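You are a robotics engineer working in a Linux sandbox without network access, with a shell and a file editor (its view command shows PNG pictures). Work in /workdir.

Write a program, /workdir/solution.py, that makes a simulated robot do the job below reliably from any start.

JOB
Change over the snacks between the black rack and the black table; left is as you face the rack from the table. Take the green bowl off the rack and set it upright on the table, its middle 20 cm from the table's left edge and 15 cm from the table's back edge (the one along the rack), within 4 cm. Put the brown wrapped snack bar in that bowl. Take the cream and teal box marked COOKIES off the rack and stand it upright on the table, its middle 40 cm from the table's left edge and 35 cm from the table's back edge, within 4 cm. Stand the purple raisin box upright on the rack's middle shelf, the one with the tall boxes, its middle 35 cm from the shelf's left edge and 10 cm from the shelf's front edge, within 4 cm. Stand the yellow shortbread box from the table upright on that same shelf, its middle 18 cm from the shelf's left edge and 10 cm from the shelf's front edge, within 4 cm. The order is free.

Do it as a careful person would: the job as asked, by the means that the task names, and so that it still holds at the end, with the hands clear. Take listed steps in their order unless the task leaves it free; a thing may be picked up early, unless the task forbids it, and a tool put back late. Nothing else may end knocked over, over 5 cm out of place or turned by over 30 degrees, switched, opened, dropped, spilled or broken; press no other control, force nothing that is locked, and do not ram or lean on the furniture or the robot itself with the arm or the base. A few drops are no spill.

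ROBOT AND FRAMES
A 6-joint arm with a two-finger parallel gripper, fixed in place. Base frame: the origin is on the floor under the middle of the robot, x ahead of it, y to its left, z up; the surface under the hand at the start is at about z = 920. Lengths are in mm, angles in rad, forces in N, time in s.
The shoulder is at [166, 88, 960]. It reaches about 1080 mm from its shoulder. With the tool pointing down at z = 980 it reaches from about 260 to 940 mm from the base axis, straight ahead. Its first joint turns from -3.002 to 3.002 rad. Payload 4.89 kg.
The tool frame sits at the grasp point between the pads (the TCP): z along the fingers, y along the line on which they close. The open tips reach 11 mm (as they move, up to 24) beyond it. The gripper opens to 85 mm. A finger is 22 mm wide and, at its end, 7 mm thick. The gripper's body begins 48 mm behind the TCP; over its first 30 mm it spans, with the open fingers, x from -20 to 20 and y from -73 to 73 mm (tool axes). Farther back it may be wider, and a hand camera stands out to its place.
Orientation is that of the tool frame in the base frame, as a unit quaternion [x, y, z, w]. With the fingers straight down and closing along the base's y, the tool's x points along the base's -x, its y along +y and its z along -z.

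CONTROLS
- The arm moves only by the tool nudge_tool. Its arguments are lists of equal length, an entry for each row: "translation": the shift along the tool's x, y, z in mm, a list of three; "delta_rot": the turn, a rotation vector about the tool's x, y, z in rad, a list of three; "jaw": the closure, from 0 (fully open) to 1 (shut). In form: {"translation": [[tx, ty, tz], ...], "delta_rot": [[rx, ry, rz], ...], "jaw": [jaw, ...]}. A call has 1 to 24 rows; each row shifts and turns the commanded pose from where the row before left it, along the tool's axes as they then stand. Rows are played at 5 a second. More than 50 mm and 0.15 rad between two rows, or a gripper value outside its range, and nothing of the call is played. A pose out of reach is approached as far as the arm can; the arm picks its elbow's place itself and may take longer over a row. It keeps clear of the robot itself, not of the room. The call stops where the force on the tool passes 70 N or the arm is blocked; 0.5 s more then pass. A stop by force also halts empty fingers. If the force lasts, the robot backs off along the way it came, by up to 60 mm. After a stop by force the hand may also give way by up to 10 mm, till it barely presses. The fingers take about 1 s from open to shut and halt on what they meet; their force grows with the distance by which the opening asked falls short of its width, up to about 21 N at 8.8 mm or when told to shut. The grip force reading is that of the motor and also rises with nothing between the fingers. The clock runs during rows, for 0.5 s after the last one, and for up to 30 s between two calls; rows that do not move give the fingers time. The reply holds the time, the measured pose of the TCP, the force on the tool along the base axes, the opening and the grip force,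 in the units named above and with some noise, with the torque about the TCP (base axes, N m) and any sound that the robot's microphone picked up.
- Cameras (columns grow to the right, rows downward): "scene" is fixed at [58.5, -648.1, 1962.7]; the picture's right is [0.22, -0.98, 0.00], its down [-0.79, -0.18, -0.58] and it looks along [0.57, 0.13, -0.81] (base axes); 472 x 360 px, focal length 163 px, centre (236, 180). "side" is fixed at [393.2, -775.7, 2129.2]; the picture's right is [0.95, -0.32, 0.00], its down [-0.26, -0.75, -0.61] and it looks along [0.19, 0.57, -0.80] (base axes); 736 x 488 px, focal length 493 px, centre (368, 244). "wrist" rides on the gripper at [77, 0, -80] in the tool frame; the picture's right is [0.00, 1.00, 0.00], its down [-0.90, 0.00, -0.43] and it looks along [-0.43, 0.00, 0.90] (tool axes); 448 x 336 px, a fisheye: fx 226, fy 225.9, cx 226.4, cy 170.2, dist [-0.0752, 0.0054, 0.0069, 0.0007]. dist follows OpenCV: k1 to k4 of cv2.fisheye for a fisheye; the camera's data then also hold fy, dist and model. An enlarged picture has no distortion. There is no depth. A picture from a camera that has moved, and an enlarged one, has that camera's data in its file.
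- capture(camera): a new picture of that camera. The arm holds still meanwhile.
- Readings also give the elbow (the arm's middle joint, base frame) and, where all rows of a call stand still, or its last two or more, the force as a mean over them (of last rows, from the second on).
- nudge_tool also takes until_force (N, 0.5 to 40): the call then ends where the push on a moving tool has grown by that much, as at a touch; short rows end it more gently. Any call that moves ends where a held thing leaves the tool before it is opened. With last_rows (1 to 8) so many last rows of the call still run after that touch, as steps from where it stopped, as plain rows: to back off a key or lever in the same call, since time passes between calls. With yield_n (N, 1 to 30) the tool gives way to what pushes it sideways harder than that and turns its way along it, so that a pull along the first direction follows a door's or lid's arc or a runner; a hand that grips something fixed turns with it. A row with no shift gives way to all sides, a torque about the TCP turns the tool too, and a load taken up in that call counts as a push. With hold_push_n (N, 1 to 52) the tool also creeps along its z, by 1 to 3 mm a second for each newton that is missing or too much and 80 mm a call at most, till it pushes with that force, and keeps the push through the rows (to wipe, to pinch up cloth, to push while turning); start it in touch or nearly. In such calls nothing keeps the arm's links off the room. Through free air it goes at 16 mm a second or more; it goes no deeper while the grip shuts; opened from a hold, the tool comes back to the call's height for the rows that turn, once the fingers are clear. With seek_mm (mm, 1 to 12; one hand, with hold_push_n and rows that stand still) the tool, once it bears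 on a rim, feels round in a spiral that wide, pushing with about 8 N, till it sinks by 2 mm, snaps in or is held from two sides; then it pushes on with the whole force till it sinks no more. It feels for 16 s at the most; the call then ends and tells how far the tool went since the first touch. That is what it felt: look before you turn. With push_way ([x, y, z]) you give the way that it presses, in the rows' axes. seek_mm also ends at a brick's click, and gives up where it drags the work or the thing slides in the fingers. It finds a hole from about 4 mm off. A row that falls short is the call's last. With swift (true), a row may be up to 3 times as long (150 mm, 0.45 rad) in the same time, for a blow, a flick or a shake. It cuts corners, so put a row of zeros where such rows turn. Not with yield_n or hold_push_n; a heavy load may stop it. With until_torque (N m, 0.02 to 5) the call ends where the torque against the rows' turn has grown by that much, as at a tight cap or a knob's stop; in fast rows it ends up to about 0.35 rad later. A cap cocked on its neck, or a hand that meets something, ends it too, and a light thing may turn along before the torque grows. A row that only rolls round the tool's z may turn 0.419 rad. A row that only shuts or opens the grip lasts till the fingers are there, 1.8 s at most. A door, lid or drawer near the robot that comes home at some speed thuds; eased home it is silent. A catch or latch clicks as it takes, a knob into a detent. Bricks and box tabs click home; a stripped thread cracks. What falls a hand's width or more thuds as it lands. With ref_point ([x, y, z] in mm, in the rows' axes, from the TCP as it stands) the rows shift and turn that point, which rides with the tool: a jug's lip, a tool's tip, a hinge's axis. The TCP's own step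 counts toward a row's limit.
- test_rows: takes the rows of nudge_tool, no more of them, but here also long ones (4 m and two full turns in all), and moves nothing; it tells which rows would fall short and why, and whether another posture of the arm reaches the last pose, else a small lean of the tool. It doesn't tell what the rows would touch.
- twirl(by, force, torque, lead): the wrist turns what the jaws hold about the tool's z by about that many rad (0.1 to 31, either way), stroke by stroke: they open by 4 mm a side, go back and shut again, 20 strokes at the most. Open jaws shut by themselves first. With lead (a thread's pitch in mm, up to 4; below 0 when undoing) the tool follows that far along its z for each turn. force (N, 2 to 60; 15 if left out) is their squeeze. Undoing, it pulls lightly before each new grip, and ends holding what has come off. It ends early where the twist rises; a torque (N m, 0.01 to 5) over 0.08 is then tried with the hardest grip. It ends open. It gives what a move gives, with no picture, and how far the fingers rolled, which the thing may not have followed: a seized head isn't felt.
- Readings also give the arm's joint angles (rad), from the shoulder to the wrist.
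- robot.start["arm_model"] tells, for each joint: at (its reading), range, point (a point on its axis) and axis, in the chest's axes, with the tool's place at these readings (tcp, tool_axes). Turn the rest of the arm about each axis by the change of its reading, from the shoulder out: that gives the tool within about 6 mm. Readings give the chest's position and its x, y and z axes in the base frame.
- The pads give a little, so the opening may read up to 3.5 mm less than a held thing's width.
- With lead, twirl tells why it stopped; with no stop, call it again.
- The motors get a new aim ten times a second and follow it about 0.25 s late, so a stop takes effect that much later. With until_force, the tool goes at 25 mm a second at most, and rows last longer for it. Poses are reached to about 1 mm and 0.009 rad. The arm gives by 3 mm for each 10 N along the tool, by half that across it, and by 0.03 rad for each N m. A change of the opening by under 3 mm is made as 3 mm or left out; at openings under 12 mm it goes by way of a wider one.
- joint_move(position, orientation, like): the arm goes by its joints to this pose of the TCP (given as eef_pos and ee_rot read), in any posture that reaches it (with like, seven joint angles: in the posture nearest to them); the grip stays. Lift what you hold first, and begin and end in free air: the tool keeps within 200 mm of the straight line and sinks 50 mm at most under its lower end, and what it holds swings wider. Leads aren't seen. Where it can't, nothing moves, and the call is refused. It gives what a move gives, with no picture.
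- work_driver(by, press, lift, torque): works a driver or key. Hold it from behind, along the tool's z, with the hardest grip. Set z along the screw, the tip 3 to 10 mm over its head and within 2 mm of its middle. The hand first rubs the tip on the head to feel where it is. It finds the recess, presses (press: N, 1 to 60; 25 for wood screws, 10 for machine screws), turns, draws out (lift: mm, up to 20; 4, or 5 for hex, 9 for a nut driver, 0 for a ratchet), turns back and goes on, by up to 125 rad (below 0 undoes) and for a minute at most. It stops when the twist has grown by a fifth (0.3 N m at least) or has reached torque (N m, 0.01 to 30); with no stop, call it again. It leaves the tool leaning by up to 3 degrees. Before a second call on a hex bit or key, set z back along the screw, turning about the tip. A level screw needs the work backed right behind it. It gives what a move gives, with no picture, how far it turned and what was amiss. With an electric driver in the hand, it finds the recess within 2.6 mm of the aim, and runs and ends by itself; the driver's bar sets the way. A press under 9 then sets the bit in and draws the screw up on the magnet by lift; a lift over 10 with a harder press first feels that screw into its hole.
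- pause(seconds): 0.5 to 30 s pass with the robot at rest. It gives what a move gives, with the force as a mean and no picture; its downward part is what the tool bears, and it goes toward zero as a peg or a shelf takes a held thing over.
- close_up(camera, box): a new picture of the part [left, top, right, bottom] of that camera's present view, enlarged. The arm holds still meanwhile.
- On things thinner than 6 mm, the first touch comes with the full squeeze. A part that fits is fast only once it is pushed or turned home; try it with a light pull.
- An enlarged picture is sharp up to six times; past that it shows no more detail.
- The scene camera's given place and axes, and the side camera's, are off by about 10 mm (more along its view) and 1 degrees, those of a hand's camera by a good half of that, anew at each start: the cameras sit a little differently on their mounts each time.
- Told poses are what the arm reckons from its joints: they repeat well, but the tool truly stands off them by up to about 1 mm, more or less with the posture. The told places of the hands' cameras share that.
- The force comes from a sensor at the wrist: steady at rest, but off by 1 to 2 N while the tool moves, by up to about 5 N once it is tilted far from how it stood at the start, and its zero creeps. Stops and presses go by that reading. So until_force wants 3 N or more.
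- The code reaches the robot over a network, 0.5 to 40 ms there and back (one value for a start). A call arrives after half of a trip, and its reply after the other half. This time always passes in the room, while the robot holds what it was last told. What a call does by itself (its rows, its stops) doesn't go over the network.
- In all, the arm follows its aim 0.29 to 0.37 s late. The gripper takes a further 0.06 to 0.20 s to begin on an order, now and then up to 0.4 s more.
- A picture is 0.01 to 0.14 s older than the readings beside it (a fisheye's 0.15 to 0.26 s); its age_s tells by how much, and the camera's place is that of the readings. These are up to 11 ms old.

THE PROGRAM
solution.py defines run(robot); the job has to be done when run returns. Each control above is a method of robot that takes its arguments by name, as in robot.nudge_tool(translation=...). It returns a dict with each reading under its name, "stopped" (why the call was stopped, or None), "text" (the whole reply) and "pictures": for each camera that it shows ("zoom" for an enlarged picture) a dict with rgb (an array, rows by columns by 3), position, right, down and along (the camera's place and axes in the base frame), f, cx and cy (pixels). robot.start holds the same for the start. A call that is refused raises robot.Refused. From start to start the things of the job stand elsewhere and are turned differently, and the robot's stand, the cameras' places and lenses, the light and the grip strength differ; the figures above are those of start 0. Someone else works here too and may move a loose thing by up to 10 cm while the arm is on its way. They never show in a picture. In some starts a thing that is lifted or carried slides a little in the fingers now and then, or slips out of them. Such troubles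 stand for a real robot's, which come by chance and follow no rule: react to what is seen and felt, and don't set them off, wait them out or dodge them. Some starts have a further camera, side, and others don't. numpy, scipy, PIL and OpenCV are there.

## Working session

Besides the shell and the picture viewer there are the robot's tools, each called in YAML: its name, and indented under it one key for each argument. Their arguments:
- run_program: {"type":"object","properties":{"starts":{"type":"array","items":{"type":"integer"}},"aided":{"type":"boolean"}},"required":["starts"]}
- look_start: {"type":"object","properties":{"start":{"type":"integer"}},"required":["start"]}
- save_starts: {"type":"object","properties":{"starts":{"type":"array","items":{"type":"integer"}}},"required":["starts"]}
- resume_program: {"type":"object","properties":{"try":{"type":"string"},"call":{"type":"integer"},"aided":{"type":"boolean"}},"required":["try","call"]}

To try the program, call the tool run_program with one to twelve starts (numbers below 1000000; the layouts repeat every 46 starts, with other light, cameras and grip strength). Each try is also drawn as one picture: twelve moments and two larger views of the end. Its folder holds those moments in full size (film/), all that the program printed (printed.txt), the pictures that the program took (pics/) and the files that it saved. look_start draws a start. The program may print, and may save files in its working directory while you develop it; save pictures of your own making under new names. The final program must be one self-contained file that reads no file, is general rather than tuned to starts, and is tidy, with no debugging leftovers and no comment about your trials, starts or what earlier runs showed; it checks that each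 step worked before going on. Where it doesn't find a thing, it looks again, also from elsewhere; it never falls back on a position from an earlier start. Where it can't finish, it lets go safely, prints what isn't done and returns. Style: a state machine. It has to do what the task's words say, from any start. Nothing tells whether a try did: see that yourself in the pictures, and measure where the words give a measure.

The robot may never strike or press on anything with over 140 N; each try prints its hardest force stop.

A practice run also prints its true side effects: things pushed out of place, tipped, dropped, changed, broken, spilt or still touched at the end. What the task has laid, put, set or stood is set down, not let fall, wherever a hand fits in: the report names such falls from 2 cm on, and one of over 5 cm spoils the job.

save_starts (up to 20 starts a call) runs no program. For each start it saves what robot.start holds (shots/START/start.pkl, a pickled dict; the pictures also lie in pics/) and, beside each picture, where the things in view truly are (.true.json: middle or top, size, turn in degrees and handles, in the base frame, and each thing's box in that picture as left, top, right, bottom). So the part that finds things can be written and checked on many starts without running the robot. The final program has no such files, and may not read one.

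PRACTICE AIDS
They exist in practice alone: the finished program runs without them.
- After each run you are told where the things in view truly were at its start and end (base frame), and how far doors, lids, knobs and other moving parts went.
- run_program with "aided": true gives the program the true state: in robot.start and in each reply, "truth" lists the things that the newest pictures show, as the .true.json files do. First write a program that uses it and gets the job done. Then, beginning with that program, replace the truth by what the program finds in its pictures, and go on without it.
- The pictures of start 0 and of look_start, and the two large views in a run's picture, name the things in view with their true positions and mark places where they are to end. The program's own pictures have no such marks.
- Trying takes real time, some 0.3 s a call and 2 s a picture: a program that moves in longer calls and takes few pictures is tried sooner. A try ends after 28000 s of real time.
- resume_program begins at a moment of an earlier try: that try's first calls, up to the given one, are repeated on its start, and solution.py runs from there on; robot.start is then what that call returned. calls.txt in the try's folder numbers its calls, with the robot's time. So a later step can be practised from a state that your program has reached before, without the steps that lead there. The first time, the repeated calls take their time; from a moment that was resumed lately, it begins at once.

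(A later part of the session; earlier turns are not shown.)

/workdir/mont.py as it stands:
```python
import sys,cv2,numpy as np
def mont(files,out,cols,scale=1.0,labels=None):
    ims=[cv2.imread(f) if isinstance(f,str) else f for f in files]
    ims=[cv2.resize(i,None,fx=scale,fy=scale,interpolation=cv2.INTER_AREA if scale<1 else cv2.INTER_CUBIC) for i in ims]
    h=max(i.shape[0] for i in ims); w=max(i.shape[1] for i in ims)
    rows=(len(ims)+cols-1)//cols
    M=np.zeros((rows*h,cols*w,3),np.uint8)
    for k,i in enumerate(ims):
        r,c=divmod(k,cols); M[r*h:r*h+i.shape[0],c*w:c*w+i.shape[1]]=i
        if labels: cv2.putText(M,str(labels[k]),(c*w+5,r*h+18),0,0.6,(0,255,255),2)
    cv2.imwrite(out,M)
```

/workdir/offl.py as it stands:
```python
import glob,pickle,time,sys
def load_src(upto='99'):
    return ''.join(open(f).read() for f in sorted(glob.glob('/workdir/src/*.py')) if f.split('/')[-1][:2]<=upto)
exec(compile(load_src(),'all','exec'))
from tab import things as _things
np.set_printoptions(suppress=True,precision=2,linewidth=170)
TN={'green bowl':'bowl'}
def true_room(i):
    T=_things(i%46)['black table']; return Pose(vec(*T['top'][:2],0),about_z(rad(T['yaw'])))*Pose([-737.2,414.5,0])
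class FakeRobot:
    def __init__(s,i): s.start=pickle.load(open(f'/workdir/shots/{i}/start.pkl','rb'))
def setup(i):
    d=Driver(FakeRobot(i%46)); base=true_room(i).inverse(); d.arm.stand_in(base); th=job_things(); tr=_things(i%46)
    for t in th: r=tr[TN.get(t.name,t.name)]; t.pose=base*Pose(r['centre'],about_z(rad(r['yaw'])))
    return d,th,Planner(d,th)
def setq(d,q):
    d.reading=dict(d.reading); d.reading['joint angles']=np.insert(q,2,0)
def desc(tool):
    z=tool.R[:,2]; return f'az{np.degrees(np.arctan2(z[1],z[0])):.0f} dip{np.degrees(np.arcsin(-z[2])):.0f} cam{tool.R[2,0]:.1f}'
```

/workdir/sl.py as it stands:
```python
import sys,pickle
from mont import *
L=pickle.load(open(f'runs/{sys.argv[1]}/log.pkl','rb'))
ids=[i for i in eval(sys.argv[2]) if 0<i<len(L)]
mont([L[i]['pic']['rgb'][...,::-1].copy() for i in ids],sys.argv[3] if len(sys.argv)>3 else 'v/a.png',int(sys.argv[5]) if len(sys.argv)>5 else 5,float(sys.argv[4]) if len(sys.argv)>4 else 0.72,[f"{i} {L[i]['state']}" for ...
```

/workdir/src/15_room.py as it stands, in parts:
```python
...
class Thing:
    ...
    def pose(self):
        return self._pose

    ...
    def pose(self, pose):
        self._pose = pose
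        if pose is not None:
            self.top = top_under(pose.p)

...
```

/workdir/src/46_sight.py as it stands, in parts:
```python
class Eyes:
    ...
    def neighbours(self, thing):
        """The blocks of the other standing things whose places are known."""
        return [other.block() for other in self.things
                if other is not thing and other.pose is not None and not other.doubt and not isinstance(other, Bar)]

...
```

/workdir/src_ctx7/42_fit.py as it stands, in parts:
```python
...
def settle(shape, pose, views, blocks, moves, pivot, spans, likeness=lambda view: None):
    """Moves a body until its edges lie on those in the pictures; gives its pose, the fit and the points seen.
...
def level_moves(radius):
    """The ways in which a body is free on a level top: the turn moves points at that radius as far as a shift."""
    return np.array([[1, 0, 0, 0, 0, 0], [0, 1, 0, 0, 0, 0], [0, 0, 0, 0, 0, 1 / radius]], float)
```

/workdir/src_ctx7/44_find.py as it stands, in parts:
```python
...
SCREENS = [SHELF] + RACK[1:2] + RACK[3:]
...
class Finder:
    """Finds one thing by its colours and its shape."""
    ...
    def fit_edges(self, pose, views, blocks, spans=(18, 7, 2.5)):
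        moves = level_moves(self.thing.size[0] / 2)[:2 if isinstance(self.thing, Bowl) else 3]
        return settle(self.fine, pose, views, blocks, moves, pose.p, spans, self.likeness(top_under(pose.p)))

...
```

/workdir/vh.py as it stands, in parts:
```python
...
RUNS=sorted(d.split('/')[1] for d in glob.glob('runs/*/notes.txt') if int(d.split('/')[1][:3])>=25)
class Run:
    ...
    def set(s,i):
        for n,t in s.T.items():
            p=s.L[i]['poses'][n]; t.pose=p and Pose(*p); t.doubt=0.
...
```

run_program:
  starts: [242,243,244,245,246,247,248,249,250,251,252,253]
  aided: false

```text
start 242: the program ran to its end; ended at 670 s after 293 calls; force stops 0; side effects: none; picture: runs/055_start242/film.png
truly, at the start (base frame, mm): bowl middle [879.0, 18.0, 1290.0], turned -92.0 degrees; black table top [745.0, -764.0, 920.0], turned -45.0 degrees; cookie box middle [948.0, -208.0, 1327.0], turned -112.0 degrees; raisin box middle [433.0, -386.0, 987.0], turned -94.0 degrees; rack's box shelf top [1012.0, 47.0, 1265.0], turned -45.0 degrees; shortbread box middle [681.0, -570.0, 957.0], turned -100.0 degrees; snack bar middle [879.0, -412.0, 931.0], turned -21.0 degrees
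truly, at the end (base frame, mm): bowl middle [554.0, -195.0, 945.0], turned 6.0 degrees; black table top [745.0, -764.0, 920.0], turned -45.0 degrees; cookie box middle [550.0, -482.0, 982.0], turned -145.0 degrees; raisin box middle [811.0, -42.0, 1332.0], turned -5.0 degrees; rack's box shelf top [1012.0, 47.0, 1265.0], turned -45.0 degrees; shortbread box middle [683.0, 80.0, 1302.0], turned 35.0 degrees; snack bar middle [545.0, -187.0, 958.0], turned -30.0 degrees; mug middle [825.0, -161.0, 1614.0], turned -98.0 degrees; bowl middle [947.0, -268.0, 1602.0], turned -45.0 degrees
truly, parts that move: pastry box flap turns from 0 (shut) to 170 (open) degrees: -0 at the start, -0 to -0 on the way, -0 at the end; left table drawer slides from 0 (shut) to 330 (open) mm: 0 at the start, 0 to 0 on the way, 0 at the end
   inhand 34 carry raisi dc 21 [-3.  1. -6.] tilt 10
The raisin box has shifted in the fingers.
All done.
t 670 real 646 pics 68 room None

start 243: the program ran to its end; ended at 640 s after 288 calls; force stops 0; side effects: none; picture: runs/055_start243/film.png
truly, at the start (base frame, mm): bowl middle [837.0, 5.0, 1290.0], turned 37.0 degrees; black table top [815.0, -694.0, 920.0], turned -45.0 degrees; cookie box middle [1069.0, -79.0, 1327.0], turned 28.0 degrees; raisin box middle [565.0, -303.0, 987.0], turned 39.0 degrees; rack's box shelf top [1083.0, 118.0, 1265.0], turned -45.0 degrees; shortbread box middle [830.0, -398.0, 957.0], turned 164.0 degrees; snack bar middle [906.0, -244.0, 931.0], turned -49.0 degrees
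truly, at the end (base frame, mm): bowl middle [623.0, -123.0, 945.0], turned 179.0 degrees; black table top [815.0, -694.0, 920.0], turned -45.0 degrees; cookie box middle [623.0, -405.0, 982.0], turned 55.0 degrees; raisin box middle [875.0, 30.0, 1332.0], turned 45.0 degrees; rack's box shelf top [1083.0, 118.0, 1265.0], turned -45.0 degrees; shortbread box middle [757.0, 151.0, 1302.0], turned -145.0 degrees; snack bar middle [614.0, -119.0, 958.0], turned 165.0 degrees; mug middle [896.0, -90.0, 1614.0], turned -98.0 degrees; bowl middle [1018.0, -197.0, 1602.0], turned -45.0 degrees; kettle corn box middle [1152.0, -255.0, 1345.0], turned 41.0 degrees
truly, parts that move: pastry box flap turns from 0 (shut) to 170 (open) degrees: -0 at the start, -0 to -0 on the way, -0 at the end; left table drawer slides from 0 (shut) to 330 (open) mm: 0 at the start, 0 to 0 on the way, 0 at the end
  follow 13 green bowl [69. 35.  0.] err None
The green bowl is not where it was.
All done.
t 640 real 638 pics 68 room None

start 244: the program ran to its end; ended at 696 s after 300 calls; force stops 0; side effects: none; picture: runs/055_start244/film.png
truly, at the start (base frame, mm): bowl middle [749.0, 103.0, 1290.0], turned 91.0 degrees; black table top [674.0, -694.0, 920.0], turned -45.0 degrees; cookie box middle [902.0, -93.0, 1327.0], turned 136.0 degrees; raisin box middle [330.0, -278.0, 987.0], turned 44.0 degrees; rack's box shelf top [941.0, 118.0, 1265.0], turned -45.0 degrees; shortbread box middle [651.0, -438.0, 957.0], turned 45.0 degrees; snack bar middle [745.0, -251.0, 931.0], turned -24.0 degrees; mug middle [754.0, -90.0, 1614.0], turned -98.0 degrees
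truly, at the end (base frame, mm): bowl middle [480.0, -126.0, 945.0], turned -171.0 degrees; black table top [674.0, -694.0, 920.0], turned -45.0 degrees; cookie box middle [481.0, -411.0, 982.0], turned 26.0 degrees; raisin box middle [730.0, 25.0, 1332.0], turned 55.0 degrees; rack's box shelf top [941.0, 118.0, 1265.0], turned -45.0 degrees; shortbread box middle [613.0, 148.0, 1302.0], turned 95.0 degrees; snack bar middle [473.0, -124.0, 960.0], turned -15.0 degrees; mug middle [754.0, -90.0, 1614.0], turned -98.0 degrees; bowl middle [876.0, -197.0, 1602.0], turned -45.0 degrees
truly, parts that move: pastry box flap turns from 0 (shut) to 170 (open) degrees: -0 at the start, -0 to -0 on the way, -0 at the end; left table drawer slides from 0 (shut) to 330 (open) mm: 0 at the start, 0 to 0 on the way, 0 at the end
  follow 18 cookie box None err None
The cookie box is not where it was.
  follow 23 cookie box None err None
The cookie box is not where it was.
  follow 28 cookie box None err None
   inhand 47 carry raisi dc 19 [10. -1.  3.] tilt 6
The raisin box has shifted in the fingers.
take: the fingers did not close on the snack bar
All done.
t 696 real 654 pics 71 room None

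start 245: the program ran to its end; ended at 547 s after 245 calls; force stops 0; side effects: none; picture: runs/055_start245/film.png
truly, at the start (base frame, mm): bowl middle [831.0, 188.0, 1290.0], turned 85.0 degrees; black table top [744.0, -623.0, 920.0], turned -45.0 degrees; cookie box middle [961.0, -50.0, 1327.0], turned 59.0 degrees; raisin box middle [461.0, -222.0, 987.0], turned 78.0 degrees; rack's box shelf top [1012.0, 189.0, 1265.0], turned -45.0 degrees; shortbread box middle [721.0, -367.0, 957.0], turned 45.0 degrees; snack bar middle [785.0, -155.0, 931.0], turned 179.0 degrees
truly, at the end (base frame, mm): bowl middle [554.0, -55.0, 945.0], turned -166.0 degrees; black table top [744.0, -623.0, 920.0], turned -45.0 degrees; cookie box middle [552.0, -335.0, 982.0], turned 76.0 degrees; raisin box middle [806.0, 101.0, 1332.0], turned 45.0 degrees; rack's box shelf top [1012.0, 189.0, 1265.0], turned -45.0 degrees; shortbread box middle [684.0, 223.0, 1302.0], turned 85.0 degrees; snack bar middle [545.0, -52.0, 959.0], turned 165.0 degrees; mug middle [825.0, -20.0, 1614.0], turned -98.0 degrees; bowl middle [947.0, -126.0, 1602.0], turned -45.0 degrees
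truly, parts that move: pastry box flap turns from 0 (shut) to 170 (open) degrees: -0 at the start, -0 to -0 on the way, -0 at the end
  follow 13 green bowl [ 55. -64.   0.] err None
The green bowl is not where it was.
All done.
t 547 real 531 pics 59 room None

start 246: the program ran to its end; ended at 710 s after 292 calls; force stops 0; side effects: none; picture: runs/055_start246/film.png
truly, at the start (base frame, mm): bowl middle [817.0, 36.0, 1290.0], turned -151.0 degrees; black table top [815.0, -694.0, 920.0], turned -45.0 degrees; cookie box middle [1039.0, -104.0, 1327.0], turned 55.0 degrees; raisin box middle [551.0, -262.0, 987.0], turned -85.0 degrees; rack's box shelf top [1083.0, 118.0, 1265.0], turned -45.0 degrees; shortbread box middle [813.0, -443.0, 957.0], turned 66.0 degrees; snack bar middle [762.0, -304.0, 931.0], turned -13.0 degrees
truly, at the end (base frame, mm): bowl middle [620.0, -123.0, 945.0], turned -41.0 degrees; black table top [815.0, -694.0, 920.0], turned -45.0 degrees; cookie box middle [619.0, -408.0, 982.0], turned 35.0 degrees; raisin box middle [874.0, 31.0, 1332.0], turned 4.0 degrees; rack's box shelf top [1083.0, 118.0, 1265.0], turned -45.0 degrees; shortbread box middle [754.0, 152.0, 1302.0], turned 35.0 degrees; snack bar middle [612.0, -119.0, 959.0], turned -15.0 degrees; mug middle [896.0, -90.0, 1614.0], turned -98.0 degrees; bowl middle [1018.0, -197.0, 1602.0], turned -45.0 degrees
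truly, parts that move: pastry box flap turns from 0 (shut) to 170 (open) degrees: -0 at the start, -0 to -0 on the way, -0 at the end; left table drawer slides from 0 (shut) to 330 (open) mm: 0 at the start, 0 to 0 on the way, 0 at the end
All done.
t 710 real 743 pics 67 room None

start 247: the program ran to its end; ended at 805 s after 361 calls; force stops 0; side effects: none; picture: runs/055_start247/film.png
truly, at the start (base frame, mm): bowl middle [906.0, 44.0, 1290.0], turned 94.0 degrees; black table top [815.0, -694.0, 920.0], turned -45.0 degrees; cookie box middle [1037.0, -113.0, 1327.0], turned -116.0 degrees; raisin box middle [495.0, -307.0, 987.0], turned 98.0 degrees; rack's box shelf top [1083.0, 118.0, 1265.0], turned -45.0 degrees; shortbread box middle [792.0, -438.0, 957.0], turned 45.0 degrees; snack bar middle [748.0, -240.0, 931.0], turned -90.0 degrees
truly, at the end (base frame, mm): bowl middle [623.0, -122.0, 945.0], turned -138.0 degrees; black table top [815.0, -694.0, 920.0], turned -45.0 degrees; cookie box middle [623.0, -406.0, 982.0], turned -145.0 degrees; raisin box middle [875.0, 32.0, 1332.0], turned 175.0 degrees; rack's box shelf top [1083.0, 118.0, 1265.0], turned -45.0 degrees; shortbread box middle [755.0, 151.0, 1302.0], turned 55.0 degrees; snack bar middle [615.0, -119.0, 959.0], turned 180.0 degrees; mug middle [896.0, -90.0, 1614.0], turned -98.0 degrees; bowl middle [1018.0, -197.0, 1602.0], turned -45.0 degrees
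truly, parts that move: pastry box flap turns from 0 (shut) to 170 (open) degrees: -0 at the start, -0 to -0 on the way, -0 at the end
   inhand 30 lift short dc 57 [-23.  -2.  14.] tilt 21
The shortbread box has shifted in the fingers.
   inhand 31 carry short dc 120 [-52.   2.  -7.] tilt 69
The shortbread box has shifted in the fingers.
carry: there is no way to carry the shortbread box
   inhand 32 lift short dc 39 [13.  2. 12.] tilt 55
The shortbread box has shifted in the fingers.
carry: there is no way to carry the shortbread box
   inhand 34 carry short dc 35 [-18.  -2.   0.] tilt 66
The shortbread box has shifted in the fingers.
   inhand 35 carry short dc 30 [14.  1. -0.] tilt 56
The shortbread box has shifted in the fingers.
   inhand 36 carry short dc 25 [-12.  -0.   2.] tilt 64
The shortbread box has shifted in the fingers.
   inhand 37 carry short dc 26 [12. -0. -0.] tilt 55
The shortbread box has shifted in the fingers.
   inhand 38 carry short dc 27 [-12.   1.   1.] tilt 64
The shortbread box has shifted in the fingers.
  rolled [117.  43. 123.] left [ 83.  32. 113.] [ 0.6  1.9 -1.3] stopped in row 4: the force on the tool changed by
  down shortbread box dz 110
  way_up 40 shortbread box 2 0.0 tilt 90
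  way_up 41 shortbread box 3 1.0 tilt 90
  way_up 41 shortbread box 3 1.0 tilt 90
  way_up 41 shortbread box 3 1.0 tilt 90
  way_up 51 shortbread box 2 0.0 tilt 90
  way_up 52 shortbread box 3 1.0 tilt 90
  way_up 52 shortbread box 3 1.0 tilt 90
  way_up 52 shortbread box 3 1.0 tilt 90
  way_up 62 shortbread box 2 0.0 tilt 90
  way_up 63 shortbread box 3 1.0 tilt 90
  way_up 63 shortbread box 3 1.0 tilt 90
  way_up 63 shortbread box 3 1.0 tilt 90
  way_up 69 shortbread box 2 0.0 tilt 90
  way_up 70 shortbread box 3 1.0 tilt 90
  way_up 70 shortbread box 3 1.0 tilt 90
  way_up 70 shortbread box 3 1.0 tilt 90
All done.
t 804 real 794 pics 83 room None

start 248: the program ran to its end; ended at 579 s after 249 calls; force stops 0; side effects: none; picture: runs/055_start248/film.png
truly, at the start (base frame, mm): bowl middle [872.0, -15.0, 1290.0], turned -1.0 degrees; black table top [815.0, -694.0, 920.0], turned -45.0 degrees; cookie box middle [1032.0, -140.0, 1327.0], turned 105.0 degrees; raisin box middle [524.0, -312.0, 987.0], turned 53.0 degrees; rack's box shelf top [1083.0, 118.0, 1265.0], turned -45.0 degrees; shortbread box middle [760.0, -475.0, 957.0], turned -130.0 degrees; snack bar middle [787.0, -280.0, 931.0], turned 38.0 degrees
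truly, at the end (base frame, mm): bowl middle [623.0, -124.0, 945.0], turned 119.0 degrees; black table top [815.0, -694.0, 920.0], turned -45.0 degrees; cookie box middle [623.0, -409.0, 982.0], turned -145.0 degrees; raisin box middle [874.0, 29.0, 1332.0], turned 44.0 degrees; rack's box shelf top [1083.0, 118.0, 1265.0], turned -45.0 degrees; shortbread box middle [753.0, 149.0, 1302.0], turned -95.0 degrees; snack bar middle [615.0, -122.0, 959.0], turned -15.0 degrees; mug middle [896.0, -90.0, 1614.0], turned -98.0 degrees; bowl middle [1018.0, -197.0, 1602.0], turned -45.0 degrees; kettle corn box middle [1152.0, -255.0, 1345.0], turned 41.0 degrees
truly, parts that move: left table drawer slides from 0 (shut) to 330 (open) mm: 0 at the start, 0 to 0 on the way, 0 at the end
  tune 8 fit 0.91 None
All done.
t 579 real 573 pics 57 room None

start 249: the program ran to its end; ended at 642 s after 290 calls; force stops 0; side effects: none; picture: runs/055_start249/film.png
truly, at the start (base frame, mm): bowl middle [802.0, -49.0, 1290.0], turned -82.0 degrees; black table top [744.0, -765.0, 920.0], turned -45.0 degrees; cookie box middle [968.0, -206.0, 1327.0], turned -5.0 degrees; raisin box middle [448.0, -362.0, 987.0], turned -125.0 degrees; rack's box shelf top [1012.0, 47.0, 1265.0], turned -45.0 degrees; shortbread box middle [725.0, -532.0, 957.0], turned 12.0 degrees; snack bar middle [815.0, -398.0, 931.0], turned -42.0 degrees
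truly, at the end (base frame, mm): bowl middle [553.0, -198.0, 945.0], turned 19.0 degrees; black table top [744.0, -765.0, 920.0], turned -45.0 degrees; cookie box middle [551.0, -478.0, 982.0], turned 45.0 degrees; raisin box middle [806.0, -41.0, 1332.0], turned -145.0 degrees; rack's box shelf top [1012.0, 47.0, 1265.0], turned -45.0 degrees; shortbread box middle [684.0, 77.0, 1302.0], turned 34.0 degrees; snack bar middle [546.0, -194.0, 959.0], turned -30.0 degrees; mug middle [825.0, -161.0, 1614.0], turned -98.0 degrees; bowl middle [947.0, -268.0, 1602.0], turned -45.0 degrees
  TEXT carry ['heard: thud']
  PLAY carry stopped in row 16: the held thing left the tool; the command [ 264.6 -147.9 1039.8] aim [ 266.2 -150.  1015.9] 
carry: the green bowl has left the fingers
   inhand 59 carry short dc 86 [32.  1. 21.] tilt 38
The shortbread box has shifted in the fingers.
All done.
t 642 real 648 pics 69 room None

start 250: the program ran to its end; ended at 802 s after 357 calls; force stops 0; side effects: none; picture: runs/055_start250/film.png
truly, at the start (base frame, mm): bowl middle [725.0, -91.0, 1290.0], turned -126.0 degrees; black table top [674.0, -765.0, 920.0], turned -45.0 degrees; cookie box middle [860.0, -215.0, 1327.0], turned 19.0 degrees; raisin box middle [313.0, -378.0, 987.0], turned 142.0 degrees; rack's box shelf top [942.0, 47.0, 1265.0], turned -45.0 degrees; shortbread box middle [614.0, -571.0, 957.0], turned -145.0 degrees; snack bar middle [700.0, -382.0, 931.0], turned 162.0 degrees
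truly, at the end (base frame, mm): bowl middle [478.0, -195.0, 945.0], turned -24.0 degrees; black table top [674.0, -765.0, 920.0], turned -45.0 degrees; cookie box middle [481.0, -479.0, 982.0], turned 25.0 degrees; raisin box middle [731.0, -42.0, 1332.0], turned -145.0 degrees; rack's box shelf top [942.0, 47.0, 1265.0], turned -45.0 degrees; shortbread box middle [614.0, 78.0, 1302.0], turned 55.0 degrees; snack bar middle [470.0, -191.0, 959.0], turned 150.0 degrees; mug middle [754.0, -161.0, 1614.0], turned -98.0 degrees
  PLAY carry stopped in row 8: the held thing left the tool; the commande [ 506.4 -323.2 1150.1] aim [ 432.5 -257.8 1281.9] 
carry: the shortbread box has left the fingers
  way_up 31 shortbread box 2 -0.0 tilt 90
  way_up 32 shortbread box 3 -0.0 tilt 90
  way_up 33 shortbread box 4 -0.0 tilt 90
  way_up 34 shortbread box 5 -0.0 tilt 90
  way_up 46 shortbread box 2 0.0 tilt 0
  way_up 47 shortbread box 3 -1.0 tilt 0
  way_up 47 shortbread box 3 -1.0 tilt 0
  way_up 47 shortbread box 3 -1.0 tilt 0
solution.py:527: RuntimeWarning: invalid value encountered in arccos
  return (leans < np.arccos(min(ends.R[0, 2] @ ends.R[1, 2], 1)) + 0.24) & (tools.apply(middle)[:, 0, 0] > left)
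  way_up 55 shortbread box 2 0.0 tilt 90
  way_up 56 shortbread box 3 -1.0 tilt 90
  way_up 56 shortbread box 3 -1.0 tilt 90
  way_up 56 shortbread box 3 -1.0 tilt 90
All done.
t 802 real 761 pics 83 room None

start 251: the program ran to its end; ended at 651 s after 290 calls; force stops 0; side effects: none; picture: runs/055_start251/film.png
truly, at the start (base frame, mm): bowl middle [774.0, -10.0, 1290.0], turned -137.0 degrees; black table top [745.0, -764.0, 920.0], turned -45.0 degrees; cookie box middle [960.0, -184.0, 1327.0], turned 71.0 degrees; raisin box middle [392.0, -368.0, 987.0], turned -14.0 degrees; rack's box shelf top [1012.0, 47.0, 1265.0], turned -45.0 degrees; shortbread box middle [711.0, -541.0, 957.0], turned 20.0 degrees; snack bar middle [678.0, -286.0, 931.0], turned 103.0 degrees
truly, at the end (base frame, mm): bowl middle [552.0, -198.0, 945.0], turned -55.0 degrees; black table top [745.0, -764.0, 920.0], turned -45.0 degrees; cookie box middle [548.0, -479.0, 982.0], turned 25.0 degrees; raisin box middle [801.0, -41.0, 1332.0], turned -145.0 degrees; rack's box shelf top [1012.0, 47.0, 1265.0], turned -45.0 degrees; shortbread box middle [678.0, 74.0, 1302.0], turned 85.0 degrees; snack bar middle [544.0, -198.0, 959.0], turned 0.0 degrees; mug middle [825.0, -161.0, 1614.0], turned -98.0 degrees; bowl middle [947.0, -268.0, 1602.0], turned -45.0 degrees; kettle corn box middle [1081.0, -326.0, 1345.0], turned 41.0 degrees
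  TEXT carry ['heard: thud']
  PLAY carry stopped in row 16: the held thing left the tool; the command [ 264.7 -160.3 1026.4] aim [ 265.2 -161.5 1015.9] 
carry: the green bowl has left the fingers
  PLAY take stopped in row 1: the held thing left the tool; the commande [ 506.6  105.6 1309.5] aim [ 506.6  105.8 1309.5] 
   inhand 37 carry short dc 25 [-7.  2.  8.] tilt 9
The shortbread box has shifted in the fingers.
  rolled [-5.  6. 22.] left [-1.  1. 15.] [-5.2  5.9  9.4] None
   inhand 39 set_down short dc 18 [-16.  -1.   5.] tilt 0
The shortbread box has shifted in the fingers.
  down shortbread box dz 15
   inhand 46 carry raisi dc 29 [4. 0. 4.] tilt 16
The raisin box has shifted in the fingers.
   inhand 47 carry raisi dc 25 [-5. -1. -1.] tilt 2
The raisin box has shifted in the fingers.
All done.
t 651 real 615 pics 65 room None

start 252: the program ran to its end; ended at 738 s after 330 calls; force stops 0; side effects: none; picture: runs/055_start252/film.png
truly, at the start (base frame, mm): bowl middle [683.0, -18.0, 1290.0], turned 140.0 degrees; black table top [674.0, -765.0, 920.0], turned -45.0 degrees; cookie box middle [934.0, -144.0, 1327.0], turned 78.0 degrees; raisin box middle [380.0, -349.0, 987.0], turned 65.0 degrees; rack's box shelf top [942.0, 47.0, 1265.0], turned -45.0 degrees; shortbread box middle [651.0, -509.0, 957.0], turned 45.0 degrees; snack bar middle [567.0, -303.0, 931.0], turned -147.0 degrees
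truly, at the end (base frame, mm): bowl middle [476.0, -189.0, 945.0], turned -106.0 degrees; black table top [674.0, -765.0, 920.0], turned -45.0 degrees; cookie box middle [474.0, -464.0, 982.0], turned 38.0 degrees; raisin box middle [733.0, -40.0, 1332.0], turned 55.0 degrees; rack's box shelf top [942.0, 47.0, 1265.0], turned -45.0 degrees; shortbread box middle [612.0, 74.0, 1302.0], turned 45.0 degrees; snack bar middle [466.0, -185.0, 958.0], turned 165.0 degrees; mug middle [754.0, -161.0, 1614.0], turned -98.0 degrees; bowl middle [876.0, -268.0, 1602.0], turned -45.0 degrees
truly, parts that move: pastry box flap turns from 0 (shut) to 170 (open) degrees: -0 at the start, -0 to -0 on the way, -0 at the end
  TEXT carry ['heard: thud']
  PLAY carry stopped in row 12: the held thing left the tool; the command [ 444.6 -243.  1250.5] aim [ 427.8 -233.3 1278.6] 
carry: the shortbread box has left the fingers
  way_up 34 shortbread box 2 1.0 tilt 0
  way_up 34 shortbread box 2 1.0 tilt 0
  way_up 34 shortbread box 2 1.0 tilt 0
  way_up 34 shortbread box 2 1.0 tilt 0
  way_up 44 shortbread box 2 0.0 tilt 0
  way_up 45 shortbread box 3 0.0 tilt 0
  way_up 46 shortbread box 4 1.0 tilt 0
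  way_up 46 shortbread box 4 1.0 tilt 0
  way_up 56 shortbread box 2 0.0 tilt 0
  way_up 57 shortbread box 3 0.0 tilt 0
  way_up 58 shortbread box 4 1.0 tilt 0
  way_up 58 shortbread box 4 1.0 tilt 0
   inhand 67 carry short dc 23 [6. 2. 8.] tilt 9
The shortbread box has shifted in the fingers.
  rolled [ 1. 10. 20.] left [-0.  1. 11.] [-0.1  1.7  0.5] None
All done.
t 738 real 723 pics 77 room None

start 253: the program ran to its end; ended at 545 s after 244 calls; force stops 0; side effects: none; picture: runs/055_start253/film.png
truly, at the start (base frame, mm): bowl middle [797.0, -26.0, 1290.0], turned 0.0 degrees; black table top [745.0, -764.0, 920.0], turned -45.0 degrees; cookie box middle [953.0, -191.0, 1327.0], turned 154.0 degrees; raisin box middle [425.0, -339.0, 987.0], turned -76.0 degrees; rack's box shelf top [1012.0, 47.0, 1265.0], turned -45.0 degrees; shortbread box middle [723.0, -517.0, 957.0], turned 37.0 degrees; snack bar middle [769.0, -345.0, 931.0], turned 98.0 degrees
truly, at the end (base frame, mm): bowl middle [553.0, -194.0, 945.0], turned 79.0 degrees; black table top [745.0, -764.0, 920.0], turned -45.0 degrees; cookie box middle [544.0, -482.0, 982.0], turned -145.0 degrees; raisin box middle [803.0, -40.0, 1332.0], turned 15.0 degrees; rack's box shelf top [1012.0, 47.0, 1265.0], turned -45.0 degrees; shortbread box middle [684.0, 84.0, 1302.0], turned 85.0 degrees; snack bar middle [545.0, -191.0, 959.0], turned -15.0 degrees; mug middle [825.0, -161.0, 1614.0], turned -98.0 degrees; bowl middle [947.0, -268.0, 1602.0], turned -45.0 degrees; kettle corn box middle [1081.0, -326.0, 1345.0], turned 41.0 degrees
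  follow 13 green bowl [-67.  33.   0.] err None
The green bowl is not where it was.
   inhand 24 lift cooki dc 18 [ 3. -1.  9.] tilt 4
The cookie box has shifted in the fingers.
All done.
t 545 real 529 pics 59 room None
```

View /workdir/runs/055_start250/film.png

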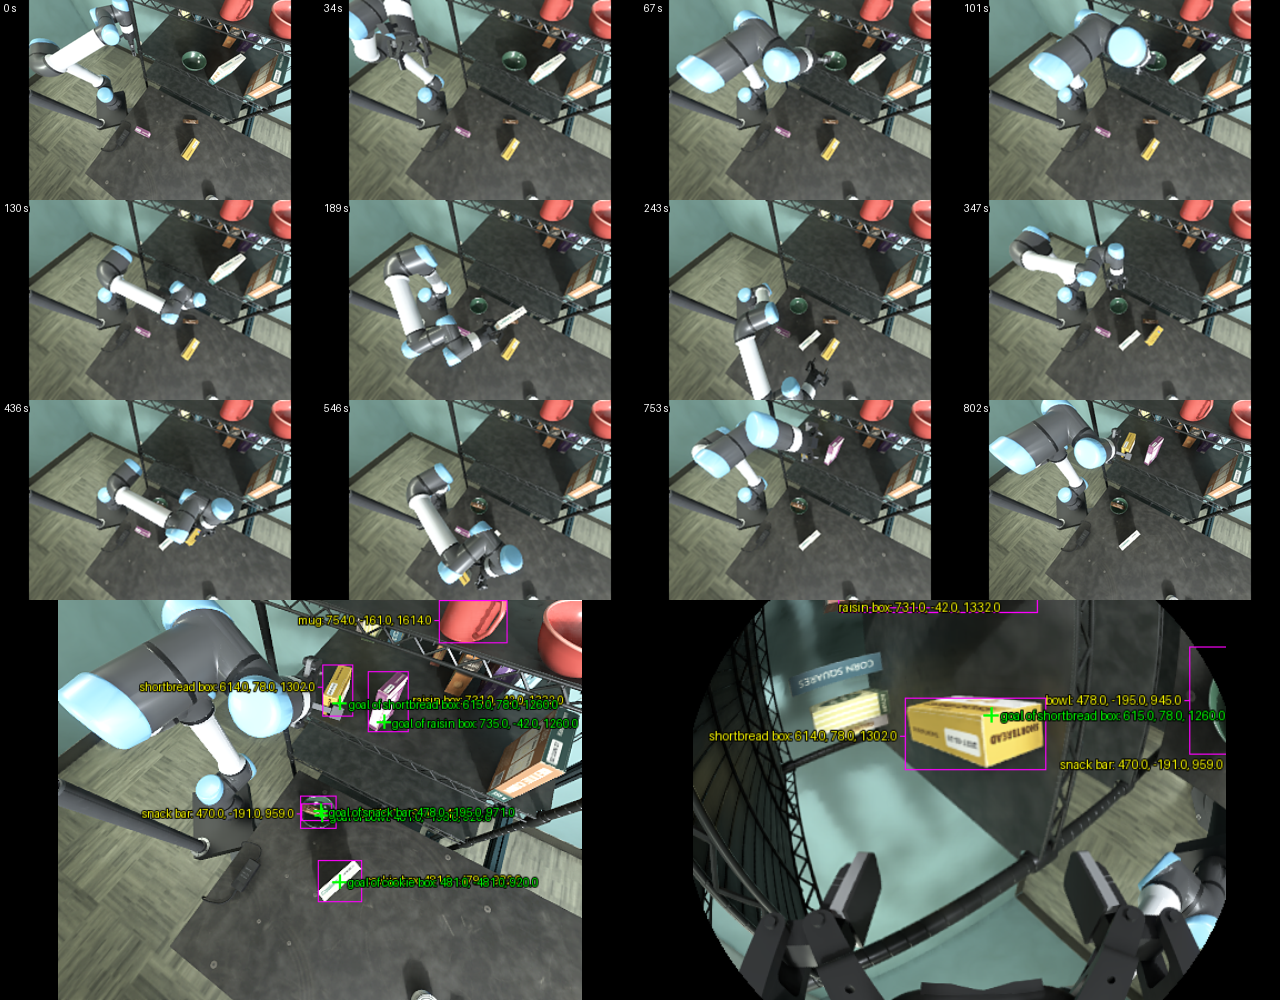

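```bash
cd /workdir; grep -A75 -m1 "PLAN shortbread" runs/055_start250/notes.txt | grep -v " ask " | cut -c1-160; python sl.py 055_start250 '[25,26,27,29,30,31,32,33,34,41,45,46,47,54,55,56,65,66,67,68]' v/a.png 0.7 5; cat p7a.txt | wc -l; grep -c STUCK p7a.txt
```

```text
[236] PLAN shortbread box az80 dip30 cam0.9 cost24 lowFalse to [  99.  139. 1302.]
[244]   follow 26 shortbread box same err None
[251] took 41.5 9.2 give 0.29
[255]    inhand 27 lift short dc 3 [-1. -0.  2.] tilt 1
[258]   PLAY carry stopped in row 8: the held thing left the tool; the commande [ 506.4 -323.2 1150.1] aim [ 432.5 -257.8 1281.9] 
[281]   search 29 shortbread box 2 merit 2.05 [ 525. -334.  995.] yaw 79 tilt 90 err None
[295]   search 31 shortbread box 2 merit 1.43 [ 516. -294.  942.] yaw 82 tilt 90 err None
[295]   way_up 31 shortbread box 2 -0.0 tilt 90
[301]   way_up 32 shortbread box 3 -0.0 tilt 90
[310]   way_up 33 shortbread box 4 -0.0 tilt 90
[322]   way_up 34 shortbread box 5 -0.0 tilt 90
[336]   search 36 raisin box 2 merit 2.01 [ 209. -397.  988.] yaw 7 tilt 0 err None
[354]   search 38 green bowl 2 merit 2.06 [ 192. -151.  944.] yaw 100 tilt 0 err None
[375]   search 40 snack bar 2 merit 2.12 [ 486. -125.  930.] yaw 27 tilt 0 err None
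[375] PLAN snack bar az27 dip90 cam-0.0 cost0 lowFalse to [ 184. -153.  964.]
[382]   follow 41 snack bar same err None
[395] took 33.5 7.6 give 0.29
[402]   follow 42 green bowl same err None
[409] down dz -4.0 [-0.6 -0.1  0.3] 33.5 8.0
[425]   search 44 green bowl 2 merit 1.64 [ 200. -151.  944.] yaw 0 tilt 0 err None
[442]   search 46 shortbread box 2 merit 2.21 [ 546. -221.  958.] yaw 80 tilt 0 err None
[442]   way_up 46 shortbread box 2 0.0 tilt 0
[448]   way_up 47 shortbread box 3 -1.0 tilt 0
[448]   way_up 47 shortbread box 3 -1.0 tilt 0
[448]   way_up 47 shortbread box 3 -1.0 tilt 0
[465]   search 49 raisin box 2 merit 1.90 [ 210. -397.  988.] yaw 7 tilt 0 err None
[465] PLAN shortbread box az80 dip24 cam0.9 cost25 lowFalse to [ 360. -600.  995.]
[485]   follow 50 shortbread box same err None
[492] took 41.5 9.0 give 0.29
[496]    inhand 51 lift short dc 2 [1. 0. 1.] tilt 179
[503]    inhand 52 carry short dc 3 [0. 1. 2.] tilt 130
[509]    inhand 53 carry short dc 4 [1. 1. 3.] tilt 91
[516] down dz 1.8 [-0.1 -1.3  0.6] 41.5 9.0
[539]   search 55 shortbread box 2 merit 2.14 [ 362. -603.  995.] yaw -20 tilt 90 err None
[539]   way_up 55 shortbread box 2 0.0 tilt 90
[551]   way_up 56 shortbread box 3 -1.0 tilt 90
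[551]   way_up 56 shortbread box 3 -1.0 tilt 90
[551]   way_up 56 shortbread box 3 -1.0 tilt 90
[551] PLAN shortbread box az-20 dip65 cam-0.4 cost8 lowFalse to [  99.  139. 1302.]
[559]   follow 57 shortbread box same err None
[567] took 41.9 10.1 give 0.29
[570]    inhand 58 lift short dc 8 [-2. -1.  5.] tilt 88
[585]    inhand 59 carry short dc 13 [-8.  0.  3.] tilt 4
[590]    inhand 60 carry short dc 15 [-8. -1.  3.] tilt 5
[596] down dz 6.1 [-1.1 -1.6 -0.4] 41.5 8.8
[611]   search 62 shortbread box 2 merit 2.09 [  99.  139. 1302.] yaw 100 tilt 0 err None
[628]   search 64 raisin box 2 merit 1.95 [ 210. -397.  988.] yaw 7 tilt 0 err None
[628] PLAN raisin box az7 dip70 cam-0.3 cost11 lowFalse to [ 360. -600.  988.]
[642]   follow 65 raisin box same err None
[652] took 34.4 10.3 give 0.29
[656]    inhand 66 lift raisi dc 11 [-3. -0.  4.] tilt 4
[659]    inhand 67 carry raisi dc 10 [-3.  0.  3.] tilt 4
[664]    inhand 68 carry raisi dc 13 [-3.  0.  7.] tilt 4
[671] down dz 1.1 [ 0.8 -0.6 -1. ] 34.4 9.8
[696]   search 70 raisin box 2 merit 2.01 [ 359. -600.  988.] yaw -20 tilt 0 err None
[696] PLAN raisin box az-20 dip27 cam-0.9 cost6 lowFalse to [ 269.  139. 1332.]
[704]   follow 71 raisin box same err None
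[712] took 32.9 10.3 give 0.29
62
0
```

View /workdir/v/a.png

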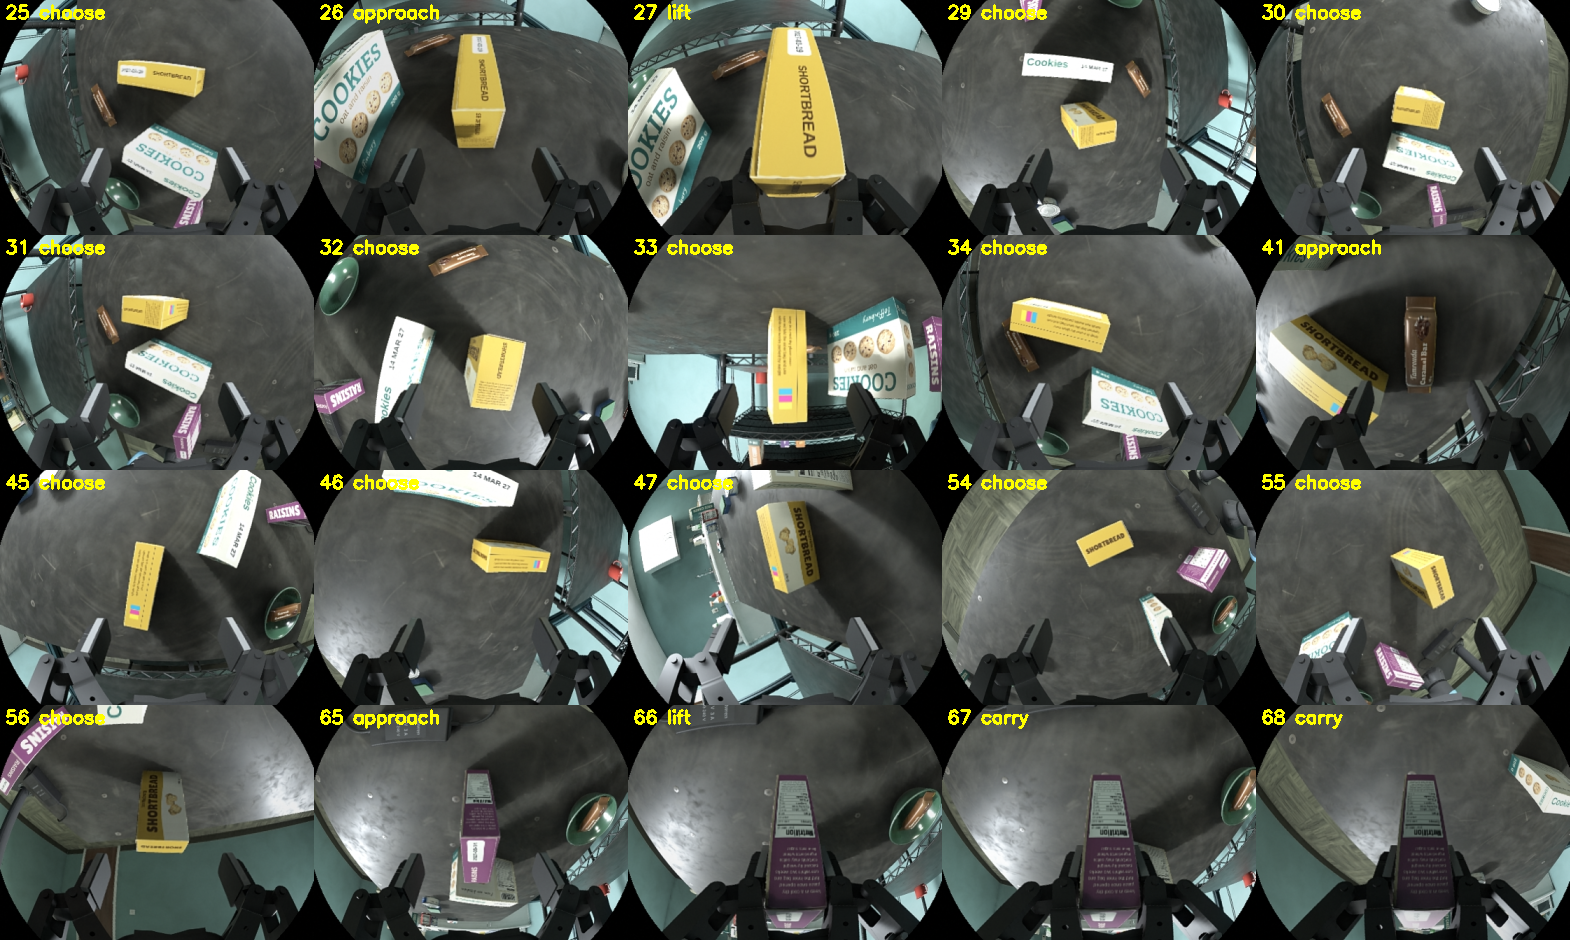

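```bash
cd /workdir; grep -A16 -m1 "PLAN snack" runs/055_start244/notes.txt | cut -c1-160;  grep -B3 -A12 "follow 18" runs/055_start244/notes.txt | cut -c1-160; python sl.py 055_start244 '[17,18,22,23,28,58,59,60,61,62]' v/a.png 0.7 5
```

```text
[545] PLAN snack bar az21 dip90 cam-0.0 cost0 lowFalse to [ 190. -154.  964.]
[552]   follow 56 snack bar same err None
[558]    ask 38.2 38.4 0.0
[559]    ask 29.0 29.2 0.2
[586]   search 58 snack bar 2 merit 2.07 [568. -56. 930.] yaw 23 tilt 0 err None
[598]   search 60 green bowl 2 merit 2.06 [ 200. -148.  944.] yaw 100 tilt 0 err None
[598] PLAN snack bar az23 dip90 cam-0.0 cost0 lowFalse to [ 193. -152.  964.]
[606]   follow 61 snack bar same err None
[612]    ask 38.2 38.4 0.0
[613]    ask 29.0 33.6 7.7
[613] took 33.6 7.7 give 0.47
[621]   follow 62 green bowl same err None
[628] down dz -5.7 [-0.1 -1.6  0. ] 33.6 7.4
[650]   search 64 green bowl 2 merit 1.47 [ 203. -148.  944.] yaw 100 tilt 0 err None
[661]   search 66 cookie box 2 merit 2.16 [ 402. -351.  982.] yaw 71 tilt 0 err None
[677]   search 68 shortbread box 2 merit 1.91 [  99.  137. 1302.] yaw 140 tilt 0 err None
[696]   search 70 raisin box 2 merit 2.19 [ 270.  132. 1332.] yaw 100 tilt 0 err None
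[148]   search 15 green bowl 2 merit 2.13 [ 197. -150.  944.] yaw 100 tilt 0 err None
[167]   search 17 cookie box 2 merit 1.95 [ 476.  172. 1327.] yaw 0 tilt 0 err None
[167] PLAN cookie box az0 dip27 cam-0.9 cost27 lowFalse to [ 400. -350.  982.]
[180]   follow 18 cookie box None err None
[206]   search 20 cookie box 2 merit 2.24 [ 476.  172. 1327.] yaw 0 tilt 0 err None
[225]   search 22 cookie box 2 merit 2.07 [ 476.  172. 1327.] yaw -179 tilt 0 err None
[225] PLAN cookie box az1 dip27 cam-0.9 cost27 lowFalse to [ 400. -350.  982.]
[240]   follow 23 cookie box None err None
[265]   search 25 cookie box 2 merit 2.19 [ 476.  172. 1327.] yaw -179 tilt 0 err None
[281]   search 27 cookie box 2 merit 2.12 [ 476.  172. 1327.] yaw -179 tilt 0 err None
[281] PLAN cookie box az1 dip27 cam-0.9 cost27 lowFalse to [ 400. -350.  982.]
[296]   follow 28 cookie box None err None
[302]    ask 39.3 39.6 0.3
[304]    ask 28.7 34.0 10.5
[304] took 34.0 10.5 give 0.47
[306]    inhand 29 lift cooki dc 15 [-4.  2.  5.] tilt 5
```

View /workdir/v/a.png

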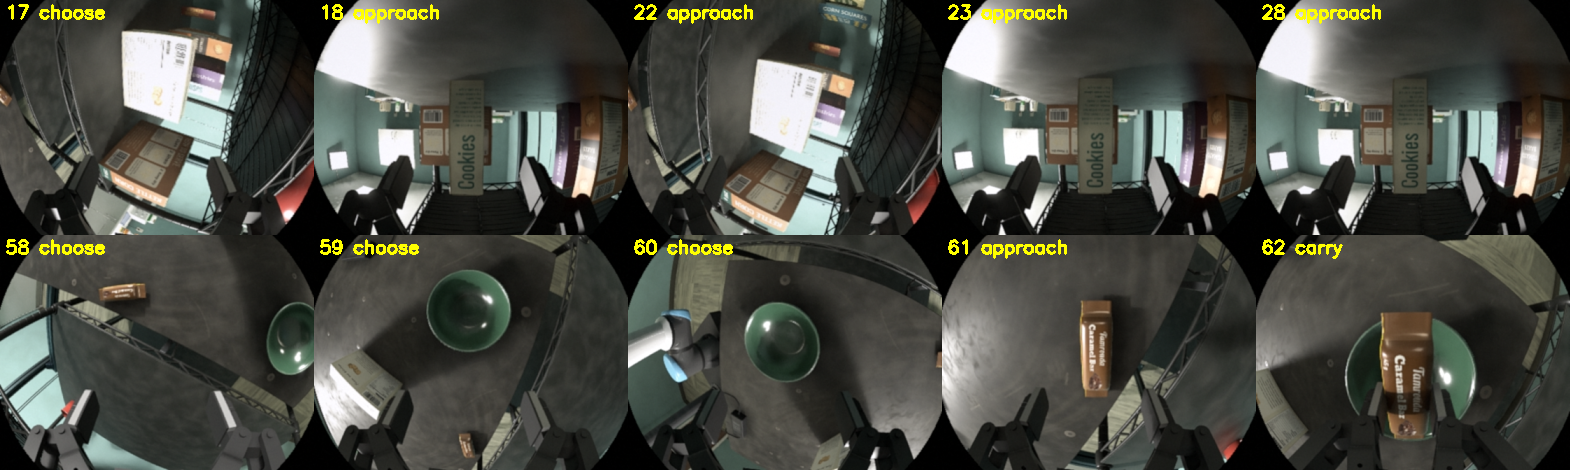

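```bash
cd /workdir; cat > vf5.py <<'E'
from vh import *
rows=[]
for name in RUNS:
    if int(name[:3])<int(sys.argv[1]): continue
    try: r=Run(name)
    except Exception as e: continue
    txt=open(f'runs/{name}/notes.txt').read().split('\n')
    for k,l in enumerate(txt):
        m=re.match(r'\[\d+\]\s+follow (\d+) (\w+ \w+) (\S+)',l)
        if not m: continue
        i=int(m[1]); t=r.T[m[2]]
        if r.L[i]['state']!='approach': continue
        r.set(i); moved=False
        if m[3]!='same':
            for l2 in txt[k+1:]:
                m2=re.match(r'\[\d+\]\s+search \d+ '+m[2]+r' 2 merit \S+ \[(.*?)\]',l2)
                if m2: moved=np.linalg.norm(np.array(m2[1].split(),float)-t.pose.p)>14; break
        f=Finder(t,r.E.cast); blocks=SCREENS+r.E.neighbours(t); v=r.V[i]
        A=f.fit_edges(t.pose,[v],blocks,(5,2))[1]
        B=settle(f.fine,t.pose,[v],blocks,level_moves(t.size[0]/2),t.pose.p,(5,2))[1]
        rows.append((name,i,t.name,moved,m[3],A,B))
pickle.dump(rows,open('vf5.pkl','wb'))
for n in sorted({r[2] for r in rows}):
    for mv in (False,True):
        X=np.array([r[5:] for r in rows if r[2]==n and r[3]==mv])
        if len(X): print(n,mv,len(X),'A',np.percentile(X[:,0],[0,5,50,95,100]),'B',np.percentile(X[:,1],[0,5,50,95,100]))
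for r in rows:
    if (r[4]!='same' and not r[3]) or (r[3] and r[6]>.6): print(r[:5],'%.2f %.2f'%r[5:])
E
time python vf5.py 40
```

```text
cookie box False 98 A [0.48 0.75 1.22 1.51 1.55] B [0.44 0.76 0.86 0.94 0.94]
cookie box True 3 A [0.65 0.66 0.73 0.75 0.75] B [0.75 0.75 0.77 0.78 0.78]
green bowl False 66 A [1.04 1.08 1.14 1.19 1.21] B [0.77 0.81 0.85 0.88 0.9 ]
green bowl True 6 A [0.36 0.36 0.42 0.48 0.49] B [0.34 0.34 0.41 0.46 0.47]
raisin box False 65 A [0.94 1.01 1.33 1.48 1.5 ] B [0.78 0.78 0.87 0.93 0.94]
shortbread box False 97 A [0.82 0.99 1.43 1.51 1.55] B [0.64 0.72 0.91 0.94 0.94]
shortbread box True 4 A [0.28 0.29 0.38 0.48 0.49] B [0.28 0.29 0.4  0.51 0.52]
snack bar False 64 A [1.19 1.22 1.3  1.37 1.38] B [0.8  0.81 0.85 0.88 0.9 ]
('051_start1023', 35, 'cookie box', np.False_, 'None') 0.49 0.44
('051_start1023', 44, 'cookie box', np.False_, 'None') 0.48 0.44
('053_start0', 18, 'cookie box', np.False_, 'None') 0.73 0.78
('053_start0', 23, 'cookie box', np.False_, 'None') 0.75 0.79
('053_start0', 28, 'cookie box', np.True_, 'None') 0.73 0.78
('054_start230', 18, 'cookie box', np.False_, '[') 0.68 0.79
('054_start230', 23, 'cookie box', np.False_, 'None') 0.65 0.75
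('054_start230', 28, 'cookie box', np.True_, 'None') 0.65 0.75
('054_start238', 59, 'shortbread box', np.False_, 'None') 0.82 0.64
('055_start244', 18, 'cookie box', np.False_, 'None') 0.77 0.77
('055_start244', 23, 'cookie box', np.False_, 'None') 0.76 0.78
('055_start244', 28, 'cookie box', np.True_, 'None') 0.75 0.77
real	2m17.249s
user	2m11.149s
sys	0m3.154s
```

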